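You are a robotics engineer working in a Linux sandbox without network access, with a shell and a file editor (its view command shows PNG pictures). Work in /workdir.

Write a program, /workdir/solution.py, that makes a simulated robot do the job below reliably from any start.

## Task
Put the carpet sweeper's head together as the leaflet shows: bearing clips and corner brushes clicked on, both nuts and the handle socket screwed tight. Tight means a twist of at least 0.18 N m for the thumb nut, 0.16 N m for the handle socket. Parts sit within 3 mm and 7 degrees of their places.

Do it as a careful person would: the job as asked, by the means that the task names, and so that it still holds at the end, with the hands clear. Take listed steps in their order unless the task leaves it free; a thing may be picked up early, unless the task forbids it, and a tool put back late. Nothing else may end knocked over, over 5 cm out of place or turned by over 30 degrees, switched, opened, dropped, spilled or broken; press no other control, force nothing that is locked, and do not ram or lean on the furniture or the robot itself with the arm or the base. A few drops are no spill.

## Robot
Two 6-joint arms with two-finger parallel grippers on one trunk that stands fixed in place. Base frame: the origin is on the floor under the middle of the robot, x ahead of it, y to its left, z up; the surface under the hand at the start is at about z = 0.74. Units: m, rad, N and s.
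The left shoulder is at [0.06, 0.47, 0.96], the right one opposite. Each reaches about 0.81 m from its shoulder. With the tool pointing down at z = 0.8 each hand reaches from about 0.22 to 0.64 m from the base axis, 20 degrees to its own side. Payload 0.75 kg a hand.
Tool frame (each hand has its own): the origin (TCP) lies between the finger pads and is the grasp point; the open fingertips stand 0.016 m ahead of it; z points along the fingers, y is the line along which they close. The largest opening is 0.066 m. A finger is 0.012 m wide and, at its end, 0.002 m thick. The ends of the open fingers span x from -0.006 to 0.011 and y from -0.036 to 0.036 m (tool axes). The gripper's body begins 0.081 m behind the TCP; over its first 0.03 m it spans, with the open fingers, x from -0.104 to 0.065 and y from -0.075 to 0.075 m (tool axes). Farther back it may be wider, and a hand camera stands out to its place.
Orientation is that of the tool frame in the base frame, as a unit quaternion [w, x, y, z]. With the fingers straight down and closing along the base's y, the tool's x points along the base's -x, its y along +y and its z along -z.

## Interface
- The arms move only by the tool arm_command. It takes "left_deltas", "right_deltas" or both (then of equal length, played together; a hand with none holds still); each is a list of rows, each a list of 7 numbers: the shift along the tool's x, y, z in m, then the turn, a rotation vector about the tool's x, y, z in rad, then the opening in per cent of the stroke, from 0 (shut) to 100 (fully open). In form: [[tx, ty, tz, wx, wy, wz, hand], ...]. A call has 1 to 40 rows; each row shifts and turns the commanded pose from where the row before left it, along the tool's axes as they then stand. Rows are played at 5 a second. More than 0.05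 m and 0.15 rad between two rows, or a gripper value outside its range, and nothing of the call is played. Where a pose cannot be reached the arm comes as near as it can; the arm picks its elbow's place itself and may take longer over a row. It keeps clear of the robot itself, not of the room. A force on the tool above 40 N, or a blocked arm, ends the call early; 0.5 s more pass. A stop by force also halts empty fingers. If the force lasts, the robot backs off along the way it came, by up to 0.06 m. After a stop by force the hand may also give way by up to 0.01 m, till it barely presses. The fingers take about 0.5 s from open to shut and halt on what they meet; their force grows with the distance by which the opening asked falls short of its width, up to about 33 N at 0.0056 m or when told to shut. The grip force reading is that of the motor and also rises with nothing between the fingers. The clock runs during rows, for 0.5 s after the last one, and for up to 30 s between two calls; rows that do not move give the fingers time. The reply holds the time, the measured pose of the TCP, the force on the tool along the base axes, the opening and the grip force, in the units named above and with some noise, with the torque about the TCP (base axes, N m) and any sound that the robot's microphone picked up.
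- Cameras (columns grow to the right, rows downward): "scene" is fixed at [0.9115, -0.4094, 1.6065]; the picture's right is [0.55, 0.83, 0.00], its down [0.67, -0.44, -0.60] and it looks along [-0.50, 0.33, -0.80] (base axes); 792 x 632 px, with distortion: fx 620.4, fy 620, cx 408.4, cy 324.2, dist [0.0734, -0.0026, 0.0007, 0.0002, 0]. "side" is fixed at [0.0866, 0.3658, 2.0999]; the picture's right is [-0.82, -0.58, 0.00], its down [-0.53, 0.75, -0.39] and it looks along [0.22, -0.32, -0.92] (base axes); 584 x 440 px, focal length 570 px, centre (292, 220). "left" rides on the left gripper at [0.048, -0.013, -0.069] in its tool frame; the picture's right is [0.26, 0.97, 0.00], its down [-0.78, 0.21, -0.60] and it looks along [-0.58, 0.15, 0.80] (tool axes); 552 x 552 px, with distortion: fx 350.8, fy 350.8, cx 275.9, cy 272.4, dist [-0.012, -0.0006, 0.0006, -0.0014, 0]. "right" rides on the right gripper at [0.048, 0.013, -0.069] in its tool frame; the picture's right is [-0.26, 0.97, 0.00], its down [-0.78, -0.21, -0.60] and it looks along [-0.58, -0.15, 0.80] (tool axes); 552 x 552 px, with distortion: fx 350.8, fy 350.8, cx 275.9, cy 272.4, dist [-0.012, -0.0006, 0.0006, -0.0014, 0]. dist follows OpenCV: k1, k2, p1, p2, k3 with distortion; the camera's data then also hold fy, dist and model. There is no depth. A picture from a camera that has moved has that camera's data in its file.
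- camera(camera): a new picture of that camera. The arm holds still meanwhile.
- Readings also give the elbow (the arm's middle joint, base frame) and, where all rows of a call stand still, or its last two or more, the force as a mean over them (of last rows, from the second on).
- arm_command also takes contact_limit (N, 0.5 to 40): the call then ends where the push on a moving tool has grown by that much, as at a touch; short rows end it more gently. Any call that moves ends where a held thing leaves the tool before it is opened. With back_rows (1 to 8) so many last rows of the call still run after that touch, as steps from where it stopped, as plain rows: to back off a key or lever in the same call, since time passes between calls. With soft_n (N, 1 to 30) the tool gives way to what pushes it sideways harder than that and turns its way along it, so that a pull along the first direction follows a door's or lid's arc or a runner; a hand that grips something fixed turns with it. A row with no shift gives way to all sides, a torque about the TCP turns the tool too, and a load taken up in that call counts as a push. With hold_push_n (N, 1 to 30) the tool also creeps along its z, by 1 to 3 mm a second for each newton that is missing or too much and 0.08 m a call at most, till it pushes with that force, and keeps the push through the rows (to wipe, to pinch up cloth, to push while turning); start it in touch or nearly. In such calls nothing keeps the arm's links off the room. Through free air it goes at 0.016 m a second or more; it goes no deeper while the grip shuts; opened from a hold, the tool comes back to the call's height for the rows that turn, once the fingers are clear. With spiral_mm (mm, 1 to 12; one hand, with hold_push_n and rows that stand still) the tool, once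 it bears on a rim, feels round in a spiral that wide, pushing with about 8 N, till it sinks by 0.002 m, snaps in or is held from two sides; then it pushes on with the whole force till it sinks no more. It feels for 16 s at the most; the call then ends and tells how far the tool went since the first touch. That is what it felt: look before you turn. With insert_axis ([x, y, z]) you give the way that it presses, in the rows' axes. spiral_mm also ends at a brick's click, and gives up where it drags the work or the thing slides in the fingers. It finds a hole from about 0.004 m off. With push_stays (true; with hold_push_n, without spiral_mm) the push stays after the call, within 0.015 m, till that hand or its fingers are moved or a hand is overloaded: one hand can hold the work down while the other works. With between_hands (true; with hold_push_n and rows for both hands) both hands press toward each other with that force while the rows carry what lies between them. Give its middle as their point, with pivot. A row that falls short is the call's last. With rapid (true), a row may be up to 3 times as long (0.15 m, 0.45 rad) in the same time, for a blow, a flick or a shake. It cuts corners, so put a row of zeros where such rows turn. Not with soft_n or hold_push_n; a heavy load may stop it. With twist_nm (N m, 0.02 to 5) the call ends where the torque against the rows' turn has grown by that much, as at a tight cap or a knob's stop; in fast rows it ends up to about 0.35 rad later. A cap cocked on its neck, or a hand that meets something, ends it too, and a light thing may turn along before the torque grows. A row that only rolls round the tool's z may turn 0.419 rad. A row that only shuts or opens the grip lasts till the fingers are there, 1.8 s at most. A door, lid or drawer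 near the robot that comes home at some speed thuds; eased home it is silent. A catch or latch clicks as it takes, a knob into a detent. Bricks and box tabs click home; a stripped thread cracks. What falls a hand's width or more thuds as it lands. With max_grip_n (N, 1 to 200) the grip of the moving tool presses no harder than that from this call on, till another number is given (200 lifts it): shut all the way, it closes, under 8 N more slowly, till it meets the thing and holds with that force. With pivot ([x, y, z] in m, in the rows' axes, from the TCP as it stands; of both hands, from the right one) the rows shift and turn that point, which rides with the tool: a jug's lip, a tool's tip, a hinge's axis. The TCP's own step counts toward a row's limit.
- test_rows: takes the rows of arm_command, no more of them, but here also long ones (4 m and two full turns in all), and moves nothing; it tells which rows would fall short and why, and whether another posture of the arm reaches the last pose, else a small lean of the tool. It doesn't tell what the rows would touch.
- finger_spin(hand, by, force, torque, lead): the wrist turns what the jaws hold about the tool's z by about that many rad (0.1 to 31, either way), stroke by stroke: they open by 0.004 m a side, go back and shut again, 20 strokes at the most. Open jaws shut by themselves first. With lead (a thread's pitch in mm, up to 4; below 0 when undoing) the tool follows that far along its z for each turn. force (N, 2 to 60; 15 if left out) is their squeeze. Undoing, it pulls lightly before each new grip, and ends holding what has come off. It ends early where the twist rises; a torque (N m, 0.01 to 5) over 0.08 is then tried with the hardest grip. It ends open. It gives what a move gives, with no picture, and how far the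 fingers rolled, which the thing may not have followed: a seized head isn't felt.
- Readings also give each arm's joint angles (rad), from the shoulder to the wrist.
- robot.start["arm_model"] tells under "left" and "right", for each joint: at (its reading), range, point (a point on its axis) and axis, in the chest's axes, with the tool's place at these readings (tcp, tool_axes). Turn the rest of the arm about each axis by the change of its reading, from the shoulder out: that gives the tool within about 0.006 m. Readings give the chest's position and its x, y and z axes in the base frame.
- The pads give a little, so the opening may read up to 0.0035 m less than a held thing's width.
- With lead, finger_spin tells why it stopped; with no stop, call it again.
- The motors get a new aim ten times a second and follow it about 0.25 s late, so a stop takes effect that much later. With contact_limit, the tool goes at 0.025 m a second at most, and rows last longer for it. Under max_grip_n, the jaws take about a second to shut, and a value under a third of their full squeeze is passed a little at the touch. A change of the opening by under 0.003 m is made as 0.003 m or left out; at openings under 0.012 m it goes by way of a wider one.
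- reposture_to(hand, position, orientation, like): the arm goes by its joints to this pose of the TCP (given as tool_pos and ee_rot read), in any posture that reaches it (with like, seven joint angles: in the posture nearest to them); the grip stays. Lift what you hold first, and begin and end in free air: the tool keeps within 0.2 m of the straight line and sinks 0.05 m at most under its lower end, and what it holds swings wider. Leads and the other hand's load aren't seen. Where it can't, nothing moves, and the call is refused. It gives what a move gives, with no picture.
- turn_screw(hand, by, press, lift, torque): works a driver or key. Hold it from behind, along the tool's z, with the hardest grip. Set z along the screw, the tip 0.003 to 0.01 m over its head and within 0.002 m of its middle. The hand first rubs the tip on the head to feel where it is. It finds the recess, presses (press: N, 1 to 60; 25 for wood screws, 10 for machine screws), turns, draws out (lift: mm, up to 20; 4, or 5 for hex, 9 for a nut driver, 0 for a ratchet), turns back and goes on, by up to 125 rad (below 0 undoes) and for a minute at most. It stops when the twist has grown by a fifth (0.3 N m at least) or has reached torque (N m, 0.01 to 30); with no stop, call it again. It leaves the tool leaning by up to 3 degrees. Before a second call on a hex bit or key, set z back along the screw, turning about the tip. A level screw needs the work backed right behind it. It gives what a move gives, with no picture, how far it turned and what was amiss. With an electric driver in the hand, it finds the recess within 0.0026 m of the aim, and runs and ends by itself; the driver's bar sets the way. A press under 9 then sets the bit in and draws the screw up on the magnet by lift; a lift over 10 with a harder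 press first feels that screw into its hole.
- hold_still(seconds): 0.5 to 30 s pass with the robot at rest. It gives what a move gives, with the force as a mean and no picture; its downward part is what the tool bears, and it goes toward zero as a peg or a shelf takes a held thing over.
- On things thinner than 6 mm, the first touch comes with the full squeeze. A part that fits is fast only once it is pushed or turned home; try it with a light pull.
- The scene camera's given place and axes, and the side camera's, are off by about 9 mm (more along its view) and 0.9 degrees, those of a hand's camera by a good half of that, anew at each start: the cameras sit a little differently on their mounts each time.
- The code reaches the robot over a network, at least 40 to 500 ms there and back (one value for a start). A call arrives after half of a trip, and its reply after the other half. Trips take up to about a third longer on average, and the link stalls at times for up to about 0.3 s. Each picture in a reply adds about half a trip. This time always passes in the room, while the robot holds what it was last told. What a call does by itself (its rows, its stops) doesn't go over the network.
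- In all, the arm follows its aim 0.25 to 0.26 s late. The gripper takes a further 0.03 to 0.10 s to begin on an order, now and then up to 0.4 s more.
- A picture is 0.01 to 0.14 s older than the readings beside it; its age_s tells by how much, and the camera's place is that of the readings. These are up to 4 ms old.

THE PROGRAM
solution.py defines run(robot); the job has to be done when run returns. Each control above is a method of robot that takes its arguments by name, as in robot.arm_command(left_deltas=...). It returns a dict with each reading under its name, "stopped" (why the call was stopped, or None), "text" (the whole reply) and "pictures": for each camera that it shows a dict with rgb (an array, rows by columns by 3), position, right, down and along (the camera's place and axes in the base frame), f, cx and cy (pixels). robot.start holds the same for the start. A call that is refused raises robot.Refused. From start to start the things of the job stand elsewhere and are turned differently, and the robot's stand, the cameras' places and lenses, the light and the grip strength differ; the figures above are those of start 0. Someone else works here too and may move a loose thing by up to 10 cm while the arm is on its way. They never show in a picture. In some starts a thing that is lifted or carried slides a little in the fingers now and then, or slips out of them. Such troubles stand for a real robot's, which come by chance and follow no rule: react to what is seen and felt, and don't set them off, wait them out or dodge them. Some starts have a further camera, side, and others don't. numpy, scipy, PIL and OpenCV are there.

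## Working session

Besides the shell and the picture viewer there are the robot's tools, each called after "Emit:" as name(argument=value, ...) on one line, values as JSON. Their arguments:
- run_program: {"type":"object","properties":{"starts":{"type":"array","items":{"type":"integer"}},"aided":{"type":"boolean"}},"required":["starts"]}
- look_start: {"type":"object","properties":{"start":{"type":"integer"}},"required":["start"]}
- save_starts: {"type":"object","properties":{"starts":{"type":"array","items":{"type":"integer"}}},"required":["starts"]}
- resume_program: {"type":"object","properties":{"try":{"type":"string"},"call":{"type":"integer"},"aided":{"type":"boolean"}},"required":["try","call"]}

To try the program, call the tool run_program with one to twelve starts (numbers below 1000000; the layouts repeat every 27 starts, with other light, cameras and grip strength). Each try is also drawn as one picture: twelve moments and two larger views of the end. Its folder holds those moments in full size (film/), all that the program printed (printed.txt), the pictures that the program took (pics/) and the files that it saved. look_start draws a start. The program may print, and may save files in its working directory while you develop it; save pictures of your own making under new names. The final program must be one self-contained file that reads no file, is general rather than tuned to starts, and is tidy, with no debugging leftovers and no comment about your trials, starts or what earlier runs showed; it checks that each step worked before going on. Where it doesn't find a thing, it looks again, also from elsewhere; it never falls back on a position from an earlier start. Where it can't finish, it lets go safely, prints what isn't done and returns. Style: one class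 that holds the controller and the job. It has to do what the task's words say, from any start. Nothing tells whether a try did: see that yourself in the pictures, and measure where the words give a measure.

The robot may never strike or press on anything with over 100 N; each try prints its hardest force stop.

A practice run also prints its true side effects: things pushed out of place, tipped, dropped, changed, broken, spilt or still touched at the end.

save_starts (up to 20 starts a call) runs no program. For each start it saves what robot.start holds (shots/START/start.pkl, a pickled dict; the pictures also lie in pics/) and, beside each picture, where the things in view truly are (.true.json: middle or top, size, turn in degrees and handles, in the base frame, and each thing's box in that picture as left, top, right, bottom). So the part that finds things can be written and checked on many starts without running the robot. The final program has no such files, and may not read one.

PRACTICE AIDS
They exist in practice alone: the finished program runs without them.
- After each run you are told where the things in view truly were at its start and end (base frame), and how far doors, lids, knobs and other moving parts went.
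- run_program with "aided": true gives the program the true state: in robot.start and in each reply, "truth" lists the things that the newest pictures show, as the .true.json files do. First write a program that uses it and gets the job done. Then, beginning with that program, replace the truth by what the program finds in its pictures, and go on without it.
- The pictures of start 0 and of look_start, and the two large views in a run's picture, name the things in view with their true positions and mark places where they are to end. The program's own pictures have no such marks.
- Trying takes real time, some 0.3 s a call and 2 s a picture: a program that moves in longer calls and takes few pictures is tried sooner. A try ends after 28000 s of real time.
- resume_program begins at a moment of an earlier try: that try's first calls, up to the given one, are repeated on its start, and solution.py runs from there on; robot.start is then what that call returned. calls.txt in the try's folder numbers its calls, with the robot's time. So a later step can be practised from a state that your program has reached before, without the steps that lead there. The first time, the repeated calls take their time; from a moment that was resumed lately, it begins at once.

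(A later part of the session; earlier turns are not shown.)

Emit:
run_program(starts=[312,313,314,315,316,317,318,319,320,321,322,323], aided=false)

```text
start 312: the program ran to its end; ended at 1949 s after 1082 calls; force stops 0; side effects: none; picture: runs/050_start312/film.png
truly, at the start (base frame, m): brush roller middle [0.62, -0.285, 0.773], turned 0.0 degrees; sweeper wheel middle [0.529, -0.195, 0.773], turned 0.0 degrees; sweeper wheel middle [0.529, -0.253, 0.773], turned 0.0 degrees; fluff pan middle [0.422, 0.365, 0.771], turned -90.0 degrees; brush comb middle [0.415, 0.185, 0.771], turned -90.0 degrees; sweeper wheel middle [0.529, -0.311, 0.773], turned 0.0 degrees; sweeper wheel middle [0.529, -0.369, 0.773], turned 0.0 degrees; fluff pan middle [0.3, 0.354, 0.763], turned 91.0 degrees; brush comb middle [0.355, 0.185, 0.771], turned -90.0 degrees; sweeper hood middle [0.57, 0.325, 0.772], turned -90.0 degrees; handle yoke middle [0.415, -0.035, 0.775], turned 0.0 degrees; bearing clip middle [0.52, -0.143, 0.752], turned -120.0 degrees; corner brush middle [0.36, -0.19, 0.759], turned 39.0 degrees; thumb nut middle [0.301, 0.065, 0.747], turned -33.0 degrees; bearing clip middle [0.577, -0.156, 0.752], turned -50.0 degrees; corner brush middle [0.391, -0.368, 0.759], turned 86.0 degrees
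truly, at the end (base frame, m): brush roller middle [0.558, 0.022, 0.775], turned 0.0 degrees; fluff pan middle [0.508, 0.022, 0.783], turned 90.0 degrees; brush comb middle [0.585, 0.022, 0.785], turned 90.0 degrees; sweeper wheel middle [0.591, -0.063, 0.775], turned 0.0 degrees; sweeper wheel middle [0.526, -0.063, 0.775], turned 0.0 degrees; fluff pan middle [0.609, 0.02, 0.783], turned 90.0 degrees; brush comb middle [0.533, 0.022, 0.785], turned -90.0 degrees; sweeper hood middle [0.559, 0.021, 0.799], turned -90.0 degrees; handle yoke middle [0.558, 0.021, 0.841], turned 90.0 degrees; bearing clip middle [0.559, -0.05, 0.79], turned 91.0 degrees; corner brush middle [0.479, 0.149, 0.774], turned -175.0 degrees; thumb nut middle [0.479, 0.022, 0.839], turned 162.0 degrees; corner brush middle [0.479, -0.105, 0.774], turned 177.0 degrees; thumb nut middle [0.639, 0.022, 0.839], turned -21.0 degrees; handle socket middle [0.558, 0.021, 0.884], turned 58.0 degrees; yellow t-shirt middle [0.699, 0.592, 0.772], its own corners (two of the hem, then the upper outer ends) [[0.695, 0.671, 0.741], [0.703, 0.599, 0.741], [0.601, 0.543, 0.741], [0.776, 0.647, 0.741]], the middle of its top edge [0.676, 0.508, 0.745], 20% lying open
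Setback: stopped in row 6 (right hand): the held thing left the tool; the commanded pose is now the measured one.
The sweeper is put together.

start 313: the program ran to its end; ended at 1546 s after 1045 calls; force stops 0; side effects: none; picture: runs/050_start313/film.png
truly, at the start (base frame, m): brush roller middle [0.62, -0.335, 0.773], turned 0.0 degrees; sweeper wheel middle [0.529, -0.245, 0.773], turned 0.0 degrees; sweeper wheel middle [0.529, -0.303, 0.773], turned 0.0 degrees; fluff pan middle [0.422, 0.315, 0.771], turned -90.0 degrees; brush comb middle [0.415, 0.135, 0.771], turned -90.0 degrees; sweeper wheel middle [0.529, -0.361, 0.773], turned 0.0 degrees; sweeper wheel middle [0.529, -0.419, 0.773], turned 0.0 degrees; fluff pan middle [0.337, 0.321, 0.771], turned 56.0 degrees; brush comb middle [0.355, 0.135, 0.771], turned -90.0 degrees; sweeper hood middle [0.582, 0.248, 0.772], turned -81.0 degrees; handle yoke middle [0.415, -0.085, 0.775], turned 0.0 degrees; bearing clip middle [0.415, -0.303, 0.752], turned -2.0 degrees; corner brush middle [0.344, -0.108, 0.759], turned 94.0 degrees; thumb nut middle [0.301, 0.207, 0.747], turned -174.0 degrees; bearing clip middle [0.395, -0.219, 0.752], turned -11.0 degrees; corner brush middle [0.449, -0.428, 0.759], turned -135.0 degrees
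truly, at the end (base frame, m): brush roller middle [0.557, -0.027, 0.775], turned 0.0 degrees; sweeper wheel middle [0.588, 0.058, 0.775], turned 0.0 degrees; sweeper wheel middle [0.524, 0.058, 0.775], turned 0.0 degrees; fluff pan middle [0.607, -0.027, 0.783], turned -90.0 degrees; brush comb middle [0.583, -0.027, 0.785], turned -90.0 degrees; sweeper wheel middle [0.589, -0.112, 0.775], turned 0.0 degrees; sweeper wheel middle [0.525, -0.112, 0.775], turned 0.0 degrees; fluff pan middle [0.506, -0.027, 0.783], turned -90.0 degrees; brush comb middle [0.531, -0.027, 0.785], turned -90.0 degrees; sweeper hood middle [0.556, -0.027, 0.799], turned 90.0 degrees; handle yoke middle [0.556, -0.027, 0.841], turned 90.0 degrees; bearing clip middle [0.556, 0.045, 0.79], turned 90.0 degrees; corner brush middle [0.476, 0.1, 0.774], turned 85.0 degrees; thumb nut middle [0.637, -0.026, 0.839], turned -97.0 degrees; bearing clip middle [0.557, -0.098, 0.79], turned 91.0 degrees; corner brush middle [0.478, -0.154, 0.774], turned -108.0 degrees
The sweeper is put together.

start 314: the program ran to its end; ended at 1738 s after 1060 calls; force stops 0; side effects: none; picture: runs/050_start314/film.png
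truly, at the start (base frame, m): brush roller middle [0.67, -0.335, 0.773], turned 0.0 degrees; sweeper wheel middle [0.579, -0.245, 0.773], turned 0.0 degrees; sweeper wheel middle [0.579, -0.303, 0.773], turned 0.0 degrees; fluff pan middle [0.472, 0.315, 0.771], turned -90.0 degrees; brush comb middle [0.465, 0.135, 0.771], turned -90.0 degrees; sweeper wheel middle [0.579, -0.361, 0.773], turned 0.0 degrees; sweeper wheel middle [0.579, -0.419, 0.773], turned 0.0 degrees; fluff pan middle [0.382, 0.358, 0.771], turned 80.0 degrees; brush comb middle [0.405, 0.135, 0.771], turned -90.0 degrees; sweeper hood middle [0.62, 0.275, 0.772], turned -90.0 degrees; handle yoke middle [0.465, -0.085, 0.775], turned 0.0 degrees; bearing clip middle [0.462, -0.258, 0.752], turned 138.0 degrees; corner brush middle [0.497, -0.344, 0.759], turned -6.0 degrees; thumb nut middle [0.361, 0.171, 0.749], turned -101.0 degrees; bearing clip middle [0.524, -0.206, 0.752], turned 126.0 degrees; corner brush middle [0.492, -0.422, 0.759], turned -82.0 degrees
truly, at the end (base frame, m): brush roller middle [0.606, -0.027, 0.775], turned 0.0 degrees; sweeper wheel middle [0.637, 0.057, 0.775], turned 0.0 degrees; sweeper wheel middle [0.574, 0.057, 0.775], turned 0.0 degrees; fluff pan middle [0.656, -0.028, 0.783], turned -90.0 degrees; brush comb middle [0.633, -0.028, 0.785], turned -90.0 degrees; sweeper wheel middle [0.639, -0.112, 0.775], turned 0.0 degrees; sweeper wheel middle [0.574, -0.112, 0.775], turned 0.0 degrees; fluff pan middle [0.555, -0.026, 0.783], turned 90.0 degrees; brush comb middle [0.58, -0.028, 0.785], turned -90.0 degrees; sweeper hood middle [0.606, -0.027, 0.799], turned -90.0 degrees; handle yoke middle [0.605, -0.028, 0.841], turned 90.0 degrees; corner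 brush middle [0.526, 0.099, 0.774], turned 76.0 degrees; thumb nut middle [0.526, -0.028, 0.839], turned 4.0 degrees; bearing clip middle [0.606, 0.044, 0.79], turned 90.0 degrees; corner brush middle [0.526, -0.155, 0.774], turned 8.0 degrees; thumb nut middle [0.686, -0.027, 0.839], turned -179.0 degrees
Setback: the pan lies otherwise than it seemed.
The sweeper is put together.

start 315: the program ran to its end; ended at 1741 s after 993 calls; force stops 0; side effects: none; picture: runs/050_start315/film.png
truly, at the start (base frame, m): brush roller middle [0.62, -0.335, 0.773], turned 0.0 degrees; sweeper wheel middle [0.529, -0.245, 0.773], turned 0.0 degrees; sweeper wheel middle [0.529, -0.303, 0.773], turned 0.0 degrees; fluff pan middle [0.417, 0.334, 0.771], turned 92.0 degrees; brush comb middle [0.415, 0.135, 0.771], turned -90.0 degrees; sweeper wheel middle [0.529, -0.361, 0.773], turned 0.0 degrees; sweeper wheel middle [0.529, -0.419, 0.773], turned 0.0 degrees; fluff pan middle [0.324, 0.338, 0.771], turned 68.0 degrees; brush comb middle [0.355, 0.135, 0.771], turned -90.0 degrees; sweeper hood middle [0.569, 0.289, 0.772], turned 3.0 degrees; handle yoke middle [0.415, -0.085, 0.775], turned 0.0 degrees; bearing clip middle [0.48, -0.282, 0.752], turned 153.0 degrees; corner brush middle [0.329, -0.349, 0.759], turned -130.0 degrees; thumb nut middle [0.37, 0.031, 0.755], turned -96.0 degrees; bearing clip middle [0.422, -0.243, 0.752], turned -43.0 degrees; corner brush middle [0.414, -0.408, 0.759], turned -121.0 degrees
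truly, at the end (base frame, m): brush roller middle [0.56, -0.024, 0.775], turned 0.0 degrees; sweeper wheel middle [0.593, 0.06, 0.775], turned -1.0 degrees; sweeper wheel middle [0.529, 0.061, 0.775], turned -1.0 degrees; fluff pan middle [0.508, -0.025, 0.783], turned 90.0 degrees; brush comb middle [0.587, -0.024, 0.785], turned -90.0 degrees; sweeper wheel middle [0.592, -0.11, 0.775], turned 0.0 degrees; sweeper wheel middle [0.527, -0.109, 0.775], turned 0.0 degrees; fluff pan middle [0.61, -0.026, 0.783], turned 90.0 degrees; brush comb middle [0.534, -0.024, 0.785], turned -90.0 degrees; sweeper hood middle [0.56, -0.025, 0.799], turned -90.0 degrees; handle yoke middle [0.56, -0.024, 0.841], turned 90.0 degrees; bearing clip middle [0.561, 0.047, 0.79], turned 90.0 degrees; corner brush middle [0.481, 0.103, 0.774], turned 168.0 degrees; thumb nut middle [0.48, -0.024, 0.839], turned 36.0 degrees; bearing clip middle [0.56, -0.096, 0.79], turned 90.0 degrees; corner brush middle [0.48, -0.151, 0.774], turned -61.0 degrees
The sweeper is put together.

start 316: the program ran to its end; ended at 1865 s after 1120 calls; force stops 1, the hardest at 40 N; side effects: none; picture: runs/050_start316/film.png
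truly, at the start (base frame, m): brush roller middle [0.67, -0.335, 0.773], turned 0.0 degrees; sweeper wheel middle [0.58, -0.245, 0.773], turned 0.0 degrees; sweeper wheel middle [0.58, -0.303, 0.773], turned 0.0 degrees; fluff pan middle [0.482, 0.346, 0.771], turned -112.0 degrees; brush comb middle [0.465, 0.135, 0.771], turned -90.0 degrees; sweeper wheel middle [0.58, -0.361, 0.773], turned 0.0 degrees; sweeper wheel middle [0.58, -0.419, 0.773], turned 0.0 degrees; fluff pan middle [0.402, 0.315, 0.771], turned -90.0 degrees; brush comb middle [0.405, 0.135, 0.771], turned -90.0 degrees; sweeper hood middle [0.696, 0.32, 0.772], turned -82.0 degrees; handle yoke middle [0.465, -0.085, 0.775], turned 0.0 degrees; bearing clip middle [0.588, -0.203, 0.752], turned -81.0 degrees; corner brush middle [0.374, -0.393, 0.759], turned -101.0 degrees; thumb nut middle [0.542, 0.142, 0.755], turned -102.0 degrees; bearing clip middle [0.453, -0.211, 0.752], turned 164.0 degrees; corner brush middle [0.456, -0.371, 0.759], turned -156.0 degrees
truly, at the end (base frame, m): brush roller middle [0.615, -0.025, 0.775], turned 0.0 degrees; sweeper wheel middle [0.646, 0.06, 0.775], turned 0.0 degrees; sweeper wheel middle [0.582, 0.06, 0.775], turned 1.0 degrees; fluff pan middle [0.666, -0.024, 0.783], turned 90.0 degrees; brush comb middle [0.642, -0.024, 0.785], turned -90.0 degrees; sweeper wheel middle [0.647, -0.109, 0.775], turned 1.0 degrees; sweeper wheel middle [0.584, -0.11, 0.775], turned 1.0 degrees; fluff pan middle [0.563, -0.026, 0.783], turned -90.0 degrees; brush comb middle [0.588, -0.025, 0.785], turned -90.0 degrees; sweeper hood middle [0.614, -0.026, 0.799], turned -90.0 degrees; handle yoke middle [0.614, -0.025, 0.841], turned 90.0 degrees; bearing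 clip middle [0.615, -0.096, 0.79], turned 91.0 degrees; corner brush middle [0.534, 0.102, 0.774], turned -11.0 degrees; thumb nut middle [0.695, -0.024, 0.839], turned -50.0 degrees; bearing clip middle [0.614, 0.047, 0.79], turned 91.0 degrees; corner brush middle [0.536, -0.152, 0.774], turned -31.0 degrees
Setback: the hood is not where it was.
Setback: the roller does not sit right.
Setback: the pan lies otherwise than it seemed.
Setback: the brush lies otherwise than it seemed.
The sweeper is put together.

start 317: the program ran to its end; ended at 686 s after 335 calls; force stops 0; side effects: none; picture: runs/050_start317/film.png
truly, at the start (base frame, m): brush roller middle [0.62, -0.335, 0.773], turned 0.0 degrees; sweeper wheel middle [0.53, -0.245, 0.773], turned 0.0 degrees; sweeper wheel middle [0.53, -0.303, 0.773], turned 0.0 degrees; fluff pan middle [0.422, 0.315, 0.771], turned -90.0 degrees; brush comb middle [0.415, 0.135, 0.771], turned -90.0 degrees; sweeper wheel middle [0.53, -0.361, 0.773], turned 0.0 degrees; sweeper wheel middle [0.53, -0.419, 0.773], turned 0.0 degrees; fluff pan middle [0.303, 0.392, 0.768], turned 83.0 degrees; brush comb middle [0.355, 0.135, 0.771], turned -90.0 degrees; sweeper hood middle [0.585, 0.316, 0.772], turned 94.0 degrees; handle yoke middle [0.415, -0.085, 0.775], turned 0.0 degrees; bearing clip middle [0.464, -0.247, 0.752], turned 90.0 degrees; corner brush middle [0.314, -0.343, 0.757], turned -29.0 degrees; thumb nut middle [0.363, 0.031, 0.755], turned 99.0 degrees; bearing clip middle [0.388, -0.33, 0.752], turned -4.0 degrees; corner brush middle [0.373, -0.413, 0.759], turned 87.0 degrees
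truly, at the end (base frame, m): brush roller middle [0.62, -0.335, 0.773], turned 0.0 degrees; sweeper wheel middle [0.53, -0.245, 0.773], turned 0.0 degrees; sweeper wheel middle [0.53, -0.303, 0.773], turned 0.0 degrees; fluff pan middle [0.356, 0.317, 0.771], turned -89.0 degrees; brush comb middle [0.415, 0.135, 0.771], turned -90.0 degrees; sweeper wheel middle [0.53, -0.361, 0.773], turned 0.0 degrees; sweeper wheel middle [0.53, -0.419, 0.773], turned 0.0 degrees; fluff pan middle [0.518, 0.157, 0.771], turned 165.0 degrees; brush comb middle [0.355, 0.135, 0.771], turned -90.0 degrees; sweeper hood middle [0.585, 0.316, 0.772], turned 94.0 degrees; handle yoke middle [0.415, -0.085, 0.775], turned 0.0 degrees; bearing clip middle [0.464, -0.247, 0.752], turned 89.0 degrees; corner brush middle [0.454, -0.362, 0.759], turned 167.0 degrees; thumb nut middle [0.363, 0.031, 0.755], turned 99.0 degrees; bearing clip middle [0.388, -0.33, 0.752], turned -4.0 degrees; corner brush middle [0.373, -0.413, 0.759], turned 87.0 degrees
Setback: the left hand is not where it seemed.
Setback: the left hand is not where it seemed.
Setback: the left hand is not where it seemed.
Setback: the left hand is not where it seemed.
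Setback: the left hand is not where it seemed.
Setback: the left hand is not where it seemed.
Setback: the left hand is not where it seemed.
Setback: the left hand is not where it seemed.
Not done: roller, clip, clip, wheel, wheel, wheel, wheel, pan, pan, comb, comb, brush, brush, hood, yoke, nut, nut, socket.

start 318: the program ran to its end; ended at 1548 s after 1115 calls; force stops 0; side effects: none; picture: runs/050_start318/film.png
truly, at the start (base frame, m): brush roller middle [0.67, -0.285, 0.773], turned 0.0 degrees; sweeper wheel middle [0.579, -0.195, 0.773], turned 0.0 degrees; sweeper wheel middle [0.579, -0.253, 0.773], turned 0.0 degrees; fluff pan middle [0.472, 0.365, 0.771], turned -90.0 degrees; brush comb middle [0.465, 0.185, 0.771], turned -90.0 degrees; sweeper wheel middle [0.579, -0.311, 0.773], turned 0.0 degrees; sweeper wheel middle [0.579, -0.369, 0.773], turned 0.0 degrees; fluff pan middle [0.402, 0.365, 0.771], turned -90.0 degrees; brush comb middle [0.405, 0.185, 0.771], turned -90.0 degrees; sweeper hood middle [0.62, 0.325, 0.772], turned -90.0 degrees; handle yoke middle [0.465, -0.035, 0.775], turned 0.0 degrees; bearing clip middle [0.484, -0.23, 0.752], turned -34.0 degrees; corner brush middle [0.39, -0.292, 0.759], turned -70.0 degrees; thumb nut middle [0.361, 0.003, 0.749], turned 79.0 degrees; bearing clip middle [0.724, -0.259, 0.752], turned -106.0 degrees; corner brush middle [0.503, -0.307, 0.759], turned -155.0 degrees
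truly, at the end (base frame, m): brush roller middle [0.61, 0.023, 0.775], turned 0.0 degrees; sweeper wheel middle [0.642, 0.108, 0.775], turned -1.0 degrees; sweeper wheel middle [0.577, 0.109, 0.775], turned 0.0 degrees; fluff pan middle [0.66, 0.022, 0.783], turned -90.0 degrees; brush comb middle [0.636, 0.023, 0.785], turned 90.0 degrees; sweeper wheel middle [0.641, -0.062, 0.775], turned 0.0 degrees; sweeper wheel middle [0.577, -0.061, 0.775], turned 0.0 degrees; fluff pan middle [0.557, 0.023, 0.783], turned -90.0 degrees; brush comb middle [0.582, 0.023, 0.785], turned -90.0 degrees; sweeper hood middle [0.609, 0.023, 0.799], turned -90.0 degrees; handle yoke middle [0.609, 0.024, 0.841], turned 90.0 degrees; bearing clip middle [0.61, 0.095, 0.79], turned -90.0 degrees; corner brush middle [0.53, 0.151, 0.774], turned -175.0 degrees; thumb nut middle [0.53, 0.024, 0.839], turned -159.0 degrees; bearing clip middle [0.609, -0.048, 0.79], turned 90.0 degrees; corner brush middle [0.529, -0.103, 0.774], turned -125.0 degrees
The sweeper is put together.

start 319: the program ran to its end; ended at 1503 s after 1087 calls; force stops 0; side effects: none; picture: runs/050_start319/film.png
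truly, at the start (base frame, m): brush roller middle [0.62, -0.285, 0.773], turned 0.0 degrees; sweeper wheel middle [0.529, -0.195, 0.773], turned 0.0 degrees; sweeper wheel middle [0.529, -0.253, 0.773], turned 0.0 degrees; fluff pan middle [0.432, 0.421, 0.771], turned 83.0 degrees; brush comb middle [0.415, 0.185, 0.771], turned -90.0 degrees; sweeper wheel middle [0.529, -0.311, 0.773], turned 0.0 degrees; sweeper wheel middle [0.529, -0.369, 0.773], turned 0.0 degrees; fluff pan middle [0.334, 0.354, 0.771], turned 58.0 degrees; brush comb middle [0.355, 0.185, 0.771], turned -90.0 degrees; sweeper hood middle [0.57, 0.325, 0.772], turned -90.0 degrees; handle yoke middle [0.415, -0.035, 0.775], turned 0.0 degrees; bearing clip middle [0.471, -0.219, 0.752], turned -47.0 degrees; corner brush middle [0.354, -0.281, 0.759], turned 113.0 degrees; thumb nut middle [0.311, 0.18, 0.749], turned 140.0 degrees; bearing clip middle [0.471, -0.254, 0.752], turned -58.0 degrees; corner brush middle [0.371, -0.364, 0.759], turned 133.0 degrees
truly, at the end (base frame, m): brush roller middle [0.559, 0.024, 0.775], turned -1.0 degrees; sweeper wheel middle [0.591, 0.107, 0.775], turned 0.0 degrees; sweeper wheel middle [0.528, 0.107, 0.775], turned -1.0 degrees; fluff pan middle [0.609, 0.02, 0.783], turned 90.0 degrees; brush comb middle [0.585, 0.022, 0.785], turned 90.0 degrees; sweeper wheel middle [0.591, -0.063, 0.775], turned 0.0 degrees; sweeper wheel middle [0.527, -0.063, 0.775], turned 0.0 degrees; fluff pan middle [0.507, 0.024, 0.783], turned 90.0 degrees; brush comb middle [0.532, 0.023, 0.785], turned -90.0 degrees; sweeper hood middle [0.56, 0.021, 0.799], turned -90.0 degrees; handle yoke middle [0.559, 0.022, 0.841], turned 90.0 degrees; bearing clip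 middle [0.559, -0.049, 0.79], turned 90.0 degrees; corner brush middle [0.48, 0.15, 0.774], turned -51.0 degrees; thumb nut middle [0.479, 0.023, 0.839], turned -23.0 degrees; bearing clip middle [0.56, 0.094, 0.79], turned -90.0 degrees; corner brush middle [0.479, -0.104, 0.774], turned 57.0 degrees
Setback: stopped in row 6 (right hand): the held thing left the tool; the commanded pose is now the measured one.
The sweeper is put together.

start 320: the program ran to its end; ended at 1667 s after 1165 calls; force stops 0; side effects: none; picture: runs/050_start320/film.png
truly, at the start (base frame, m): brush roller middle [0.62, -0.335, 0.773], turned 0.0 degrees; sweeper wheel middle [0.53, -0.245, 0.773], turned 0.0 degrees; sweeper wheel middle [0.53, -0.303, 0.773], turned 0.0 degrees; fluff pan middle [0.422, 0.315, 0.771], turned -90.0 degrees; brush comb middle [0.415, 0.135, 0.771], turned -90.0 degrees; sweeper wheel middle [0.53, -0.361, 0.773], turned 0.0 degrees; sweeper wheel middle [0.53, -0.419, 0.773], turned 0.0 degrees; fluff pan middle [0.329, 0.322, 0.771], turned 85.0 degrees; brush comb middle [0.355, 0.135, 0.771], turned -90.0 degrees; sweeper hood middle [0.554, 0.257, 0.772], turned 93.0 degrees; handle yoke middle [0.415, -0.085, 0.775], turned 0.0 degrees; bearing clip middle [0.552, -0.195, 0.752], turned 160.0 degrees; corner brush middle [0.335, -0.219, 0.759], turned -90.0 degrees; thumb nut middle [0.337, 0.026, 0.755], turned -64.0 degrees; bearing clip middle [0.395, -0.29, 0.752], turned -180.0 degrees; corner brush middle [0.392, -0.476, 0.756], turned -145.0 degrees
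truly, at the end (base frame, m): brush roller middle [0.557, -0.024, 0.775], turned 0.0 degrees; sweeper wheel middle [0.588, 0.061, 0.775], turned 0.0 degrees; sweeper wheel middle [0.525, 0.061, 0.775], turned 0.0 degrees; fluff pan middle [0.607, -0.025, 0.783], turned -90.0 degrees; brush comb middle [0.583, -0.025, 0.785], turned -90.0 degrees; sweeper wheel middle [0.589, -0.109, 0.775], turned 0.0 degrees; sweeper wheel middle [0.525, -0.11, 0.775], turned -10.0 degrees; fluff pan middle [0.506, -0.024, 0.783], turned 90.0 degrees; brush comb middle [0.531, -0.025, 0.785], turned -90.0 degrees; sweeper hood middle [0.556, -0.024, 0.799], turned 90.0 degrees; handle yoke middle [0.556, -0.024, 0.841], turned 90.0 degrees; bearing clip middle [0.557, -0.096, 0.79], turned 91.0 degrees; corner brush middle [0.477, -0.151, 0.774], turned -95.0 degrees; thumb nut middle [0.637, -0.024, 0.839], turned -18.0 degrees; bearing clip middle [0.557, 0.047, 0.79], turned 90.0 degrees; corner brush middle [0.477, 0.103, 0.774], turned 92.0 degrees
The sweeper is put together.

start 321: the program ran to its end; ended at 1674 s after 1058 calls; force stops 0; side effects: none; picture: runs/050_start321/film.png
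truly, at the start (base frame, m): brush roller middle [0.67, -0.335, 0.773], turned 0.0 degrees; sweeper wheel middle [0.579, -0.245, 0.773], turned 0.0 degrees; sweeper wheel middle [0.579, -0.303, 0.773], turned 0.0 degrees; fluff pan middle [0.472, 0.315, 0.771], turned -90.0 degrees; brush comb middle [0.465, 0.135, 0.771], turned -90.0 degrees; sweeper wheel middle [0.579, -0.361, 0.773], turned 0.0 degrees; sweeper wheel middle [0.579, -0.419, 0.773], turned 0.0 degrees; fluff pan middle [0.402, 0.315, 0.771], turned -90.0 degrees; brush comb middle [0.405, 0.135, 0.771], turned -90.0 degrees; sweeper hood middle [0.62, 0.275, 0.772], turned -90.0 degrees; handle yoke middle [0.464, -0.066, 0.775], turned -1.0 degrees; bearing clip middle [0.511, -0.218, 0.752], turned -145.0 degrees; corner brush middle [0.405, -0.222, 0.759], turned 123.0 degrees; thumb nut middle [0.403, 0.029, 0.755], turned -176.0 degrees; bearing clip middle [0.453, -0.275, 0.752], turned 73.0 degrees; corner brush middle [0.418, -0.381, 0.759], turned -37.0 degrees
truly, at the end (base frame, m): brush roller middle [0.611, -0.021, 0.775], turned 0.0 degrees; sweeper wheel middle [0.642, 0.065, 0.775], turned 0.0 degrees; sweeper wheel middle [0.579, 0.065, 0.775], turned 0.0 degrees; fluff pan middle [0.662, -0.02, 0.783], turned -90.0 degrees; brush comb middle [0.638, -0.02, 0.785], turned -90.0 degrees; sweeper wheel middle [0.642, -0.105, 0.775], turned 0.0 degrees; sweeper wheel middle [0.578, -0.105, 0.775], turned 0.0 degrees; fluff pan middle [0.559, -0.02, 0.783], turned -90.0 degrees; brush comb middle [0.585, -0.021, 0.785], turned -90.0 degrees; sweeper hood middle [0.61, -0.021, 0.799], turned -90.0 degrees; handle yoke middle [0.48, -0.048, 0.775], turned 6.0 degrees; bearing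 clip middle [0.611, -0.091, 0.79], turned 90.0 degrees; corner brush middle [0.531, 0.107, 0.774], turned 80.0 degrees; thumb nut middle [0.404, 0.035, 0.755], turned -176.0 degrees; bearing clip middle [0.611, 0.052, 0.79], turned 90.0 degrees; corner brush middle [0.531, -0.147, 0.774], turned -26.0 degrees
Setback: the yoke was missed.
Setback: no way to bring the yoke to its seat.
Setback: no way to bring the yoke to its seat.
Setback: no way to bring the yoke to its seat.
Setback: no way to bring the yoke to its seat.
Setback: no way to bring the yoke to its seat.
Setback: no way to bring the yoke to its seat.
Setback: no way to bring the yoke to its seat.
Setback: no way to bring the yoke to its seat.
Not done: brush, yoke, nut, nut, socket.

start 322: the program ran to its end; ended at 1454 s after 1059 calls; force stops 0; side effects: none; picture: runs/050_start322/film.png
truly, at the start (base frame, m): brush roller middle [0.57, -0.335, 0.773], turned 0.0 degrees; sweeper wheel middle [0.479, -0.245, 0.773], turned 0.0 degrees; sweeper wheel middle [0.479, -0.303, 0.773], turned 0.0 degrees; fluff pan middle [0.372, 0.315, 0.771], turned -90.0 degrees; brush comb middle [0.365, 0.135, 0.771], turned -90.0 degrees; sweeper wheel middle [0.479, -0.361, 0.773], turned 0.0 degrees; sweeper wheel middle [0.479, -0.419, 0.773], turned 0.0 degrees; fluff pan middle [0.302, 0.315, 0.771], turned -90.0 degrees; brush comb middle [0.305, 0.135, 0.771], turned -90.0 degrees; sweeper hood middle [0.52, 0.275, 0.772], turned -90.0 degrees; handle yoke middle [0.365, -0.085, 0.775], turned 0.0 degrees; bearing clip middle [0.361, -0.237, 0.752], turned -174.0 degrees; corner brush middle [0.364, -0.471, 0.757], turned 100.0 degrees; thumb nut middle [0.305, -0.015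, 0.755], turned -90.0 degrees; bearing clip middle [0.53, -0.2, 0.752], turned 114.0 degrees; corner brush middle [0.425, -0.474, 0.756], turned -110.0 degrees
truly, at the end (base frame, m): brush roller middle [0.508, -0.028, 0.775], turned 0.0 degrees; sweeper wheel middle [0.541, 0.057, 0.775], turned -1.0 degrees; sweeper wheel middle [0.477, 0.058, 0.775], turned -1.0 degrees; fluff pan middle [0.559, -0.028, 0.783], turned -90.0 degrees; brush comb middle [0.534, -0.027, 0.785], turned -90.0 degrees; sweeper wheel middle [0.54, -0.113, 0.775], turned 0.0 degrees; sweeper wheel middle [0.475, -0.112, 0.775], turned 0.0 degrees; fluff pan middle [0.456, -0.027, 0.783], turned -90.0 degrees; brush comb middle [0.481, -0.026, 0.785], turned -90.0 degrees; sweeper hood middle [0.508, -0.028, 0.799], turned -90.0 degrees; handle yoke middle [0.508, -0.028, 0.841], turned 90.0 degrees; bearing clip middle [0.508, -0.099, 0.79], turned 90.0 degrees; corner brush middle [0.43, 0.1, 0.774], turned 118.0 degrees; thumb nut middle [0.589, -0.028, 0.839], turned -27.0 degrees; bearing clip middle [0.509, 0.044, 0.79], turned 90.0 degrees; corner brush middle [0.428, -0.154, 0.774], turned 56.0 degrees
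The sweeper is put together.

start 323: the program ran to its end; ended at 1581 s after 1080 calls; force stops 0; side effects: none; picture: runs/050_start323/film.png
truly, at the start (base frame, m): brush roller middle [0.62, -0.335, 0.773], turned 0.0 degrees; sweeper wheel middle [0.529, -0.245, 0.773], turned 0.0 degrees; sweeper wheel middle [0.529, -0.303, 0.773], turned 0.0 degrees; fluff pan middle [0.422, 0.315, 0.771], turned -90.0 degrees; brush comb middle [0.415, 0.135, 0.771], turned -90.0 degrees; sweeper wheel middle [0.529, -0.361, 0.773], turned 0.0 degrees; sweeper wheel middle [0.529, -0.419, 0.773], turned 0.0 degrees; fluff pan middle [0.352, 0.315, 0.771], turned -90.0 degrees; brush comb middle [0.355, 0.135, 0.771], turned -90.0 degrees; sweeper hood middle [0.585, 0.307, 0.772], turned 95.0 degrees; handle yoke middle [0.415, -0.085, 0.775], turned 0.0 degrees; bearing clip middle [0.423, -0.308, 0.752], turned -42.0 degrees; corner brush middle [0.357, -0.191, 0.759], turned -1.0 degrees; thumb nut middle [0.301, 0.036, 0.747], turned -31.0 degrees; bearing clip middle [0.478, -0.268, 0.752], turned -25.0 degrees; corner brush middle [0.465, -0.402, 0.759], turned 5.0 degrees
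truly, at the end (base frame, m): brush roller middle [0.558, -0.027, 0.775], turned 0.0 degrees; sweeper wheel middle [0.59, 0.058, 0.775], turned 0.0 degrees; sweeper wheel middle [0.526, 0.059, 0.775], turned 0.0 degrees; fluff pan middle [0.608, -0.027, 0.783], turned 90.0 degrees; brush comb middle [0.584, -0.026, 0.785], turned -90.0 degrees; sweeper wheel middle [0.589, -0.112, 0.775], turned 0.0 degrees; sweeper wheel middle [0.525, -0.111, 0.775], turned 0.0 degrees; fluff pan middle [0.506, -0.026, 0.783], turned 90.0 degrees; brush comb middle [0.531, -0.027, 0.785], turned -90.0 degrees; sweeper hood middle [0.557, -0.027, 0.799], turned -90.0 degrees; handle yoke middle [0.557, -0.026, 0.841], turned 90.0 degrees; bearing clip middle [0.558, 0.045, 0.79], turned 90.0 degrees; corner brush middle [0.478, 0.101, 0.774], turned -45.0 degrees; thumb nut middle [0.638, -0.027, 0.839], turned 79.0 degrees; bearing clip middle [0.557, -0.098, 0.79], turned 90.0 degrees; corner brush middle [0.477, -0.153, 0.774], turned 18.0 degrees
The sweeper is put together.
```

```bash
cd /workdir; ls runs/050_start317 runs/050_start317/pics | head -40; ls runs/050_start317/pics | wc -l; tail -60 runs/050_start317/calls.txt | cut -c1-170
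```

```text
runs/050_start317:
calls.txt
film
film.png
pics
printed.txt
solution.py

runs/050_start317/pics:
000_left.json
000_left.png
000_right.json
000_right.png
000_scene.json
000_scene.png
000_side.json
000_side.png
003_right.json
003_right.png
004_left.json
004_left.png
010_right.json
010_right.png
014_right.json
014_right.png
018_right.json
018_right.png
021_right.json
021_right.png
025_right.json
025_right.png
029_right.json
029_right.png
033_right.json
033_right.png
037_right.json
037_right.png
043_left.json
043_left.png
046_left.json
210
276 556.0 s arm_command
277 559.1 s arm_command
278 563.7 s arm_command
279 564.8 s reposture_to
280 565.1 s camera
281 571.7 s arm_command
282 574.8 s arm_command
283 575.9 s reposture_to
284 576.3 s camera
285 578.4 s arm_command
286 578.8 s camera
287 581.1 s arm_command
288 581.5 s camera
289 585.9 s arm_command
290 587.1 s reposture_to
291 587.4 s camera
292 590.7 s reposture_to
293 593.4 s arm_command
294 594.5 s reposture_to
295 597.0 s arm_command
296 600.2 s arm_command
297 604.9 s arm_command
298 606.0 s reposture_to
299 606.3 s camera
300 612.5 s arm_command
301 615.7 s arm_command
302 616.8 s reposture_to
303 617.1 s camera
304 619.5 s arm_command
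305 619.9 s camera
306 621.9 s arm_command
307 622.2 s camera
308 626.7 s arm_command
309 627.8 s reposture_to
310 628.1 s camera
311 631.4 s reposture_to
312 633.9 s arm_command
313 635.0 s reposture_to
314 637.5 s arm_command
315 640.6 s arm_command
316 645.1 s arm_command
317 646.2 s reposture_to
318 646.5 s camera
319 652.8 s arm_command
320 655.9 s arm_command
321 657.0 s reposture_to
322 657.4 s camera
323 659.7 s arm_command
324 660.0 s camera
325 662.3 s arm_command
326 662.7 s camera
327 667.2 s arm_command
328 668.3 s reposture_to
329 668.6 s camera
330 671.9 s reposture_to
331 674.6 s arm_command
332 675.7 s reposture_to
333 678.1 s arm_command
334 681.2 s arm_command
335 685.4 s arm_command
```

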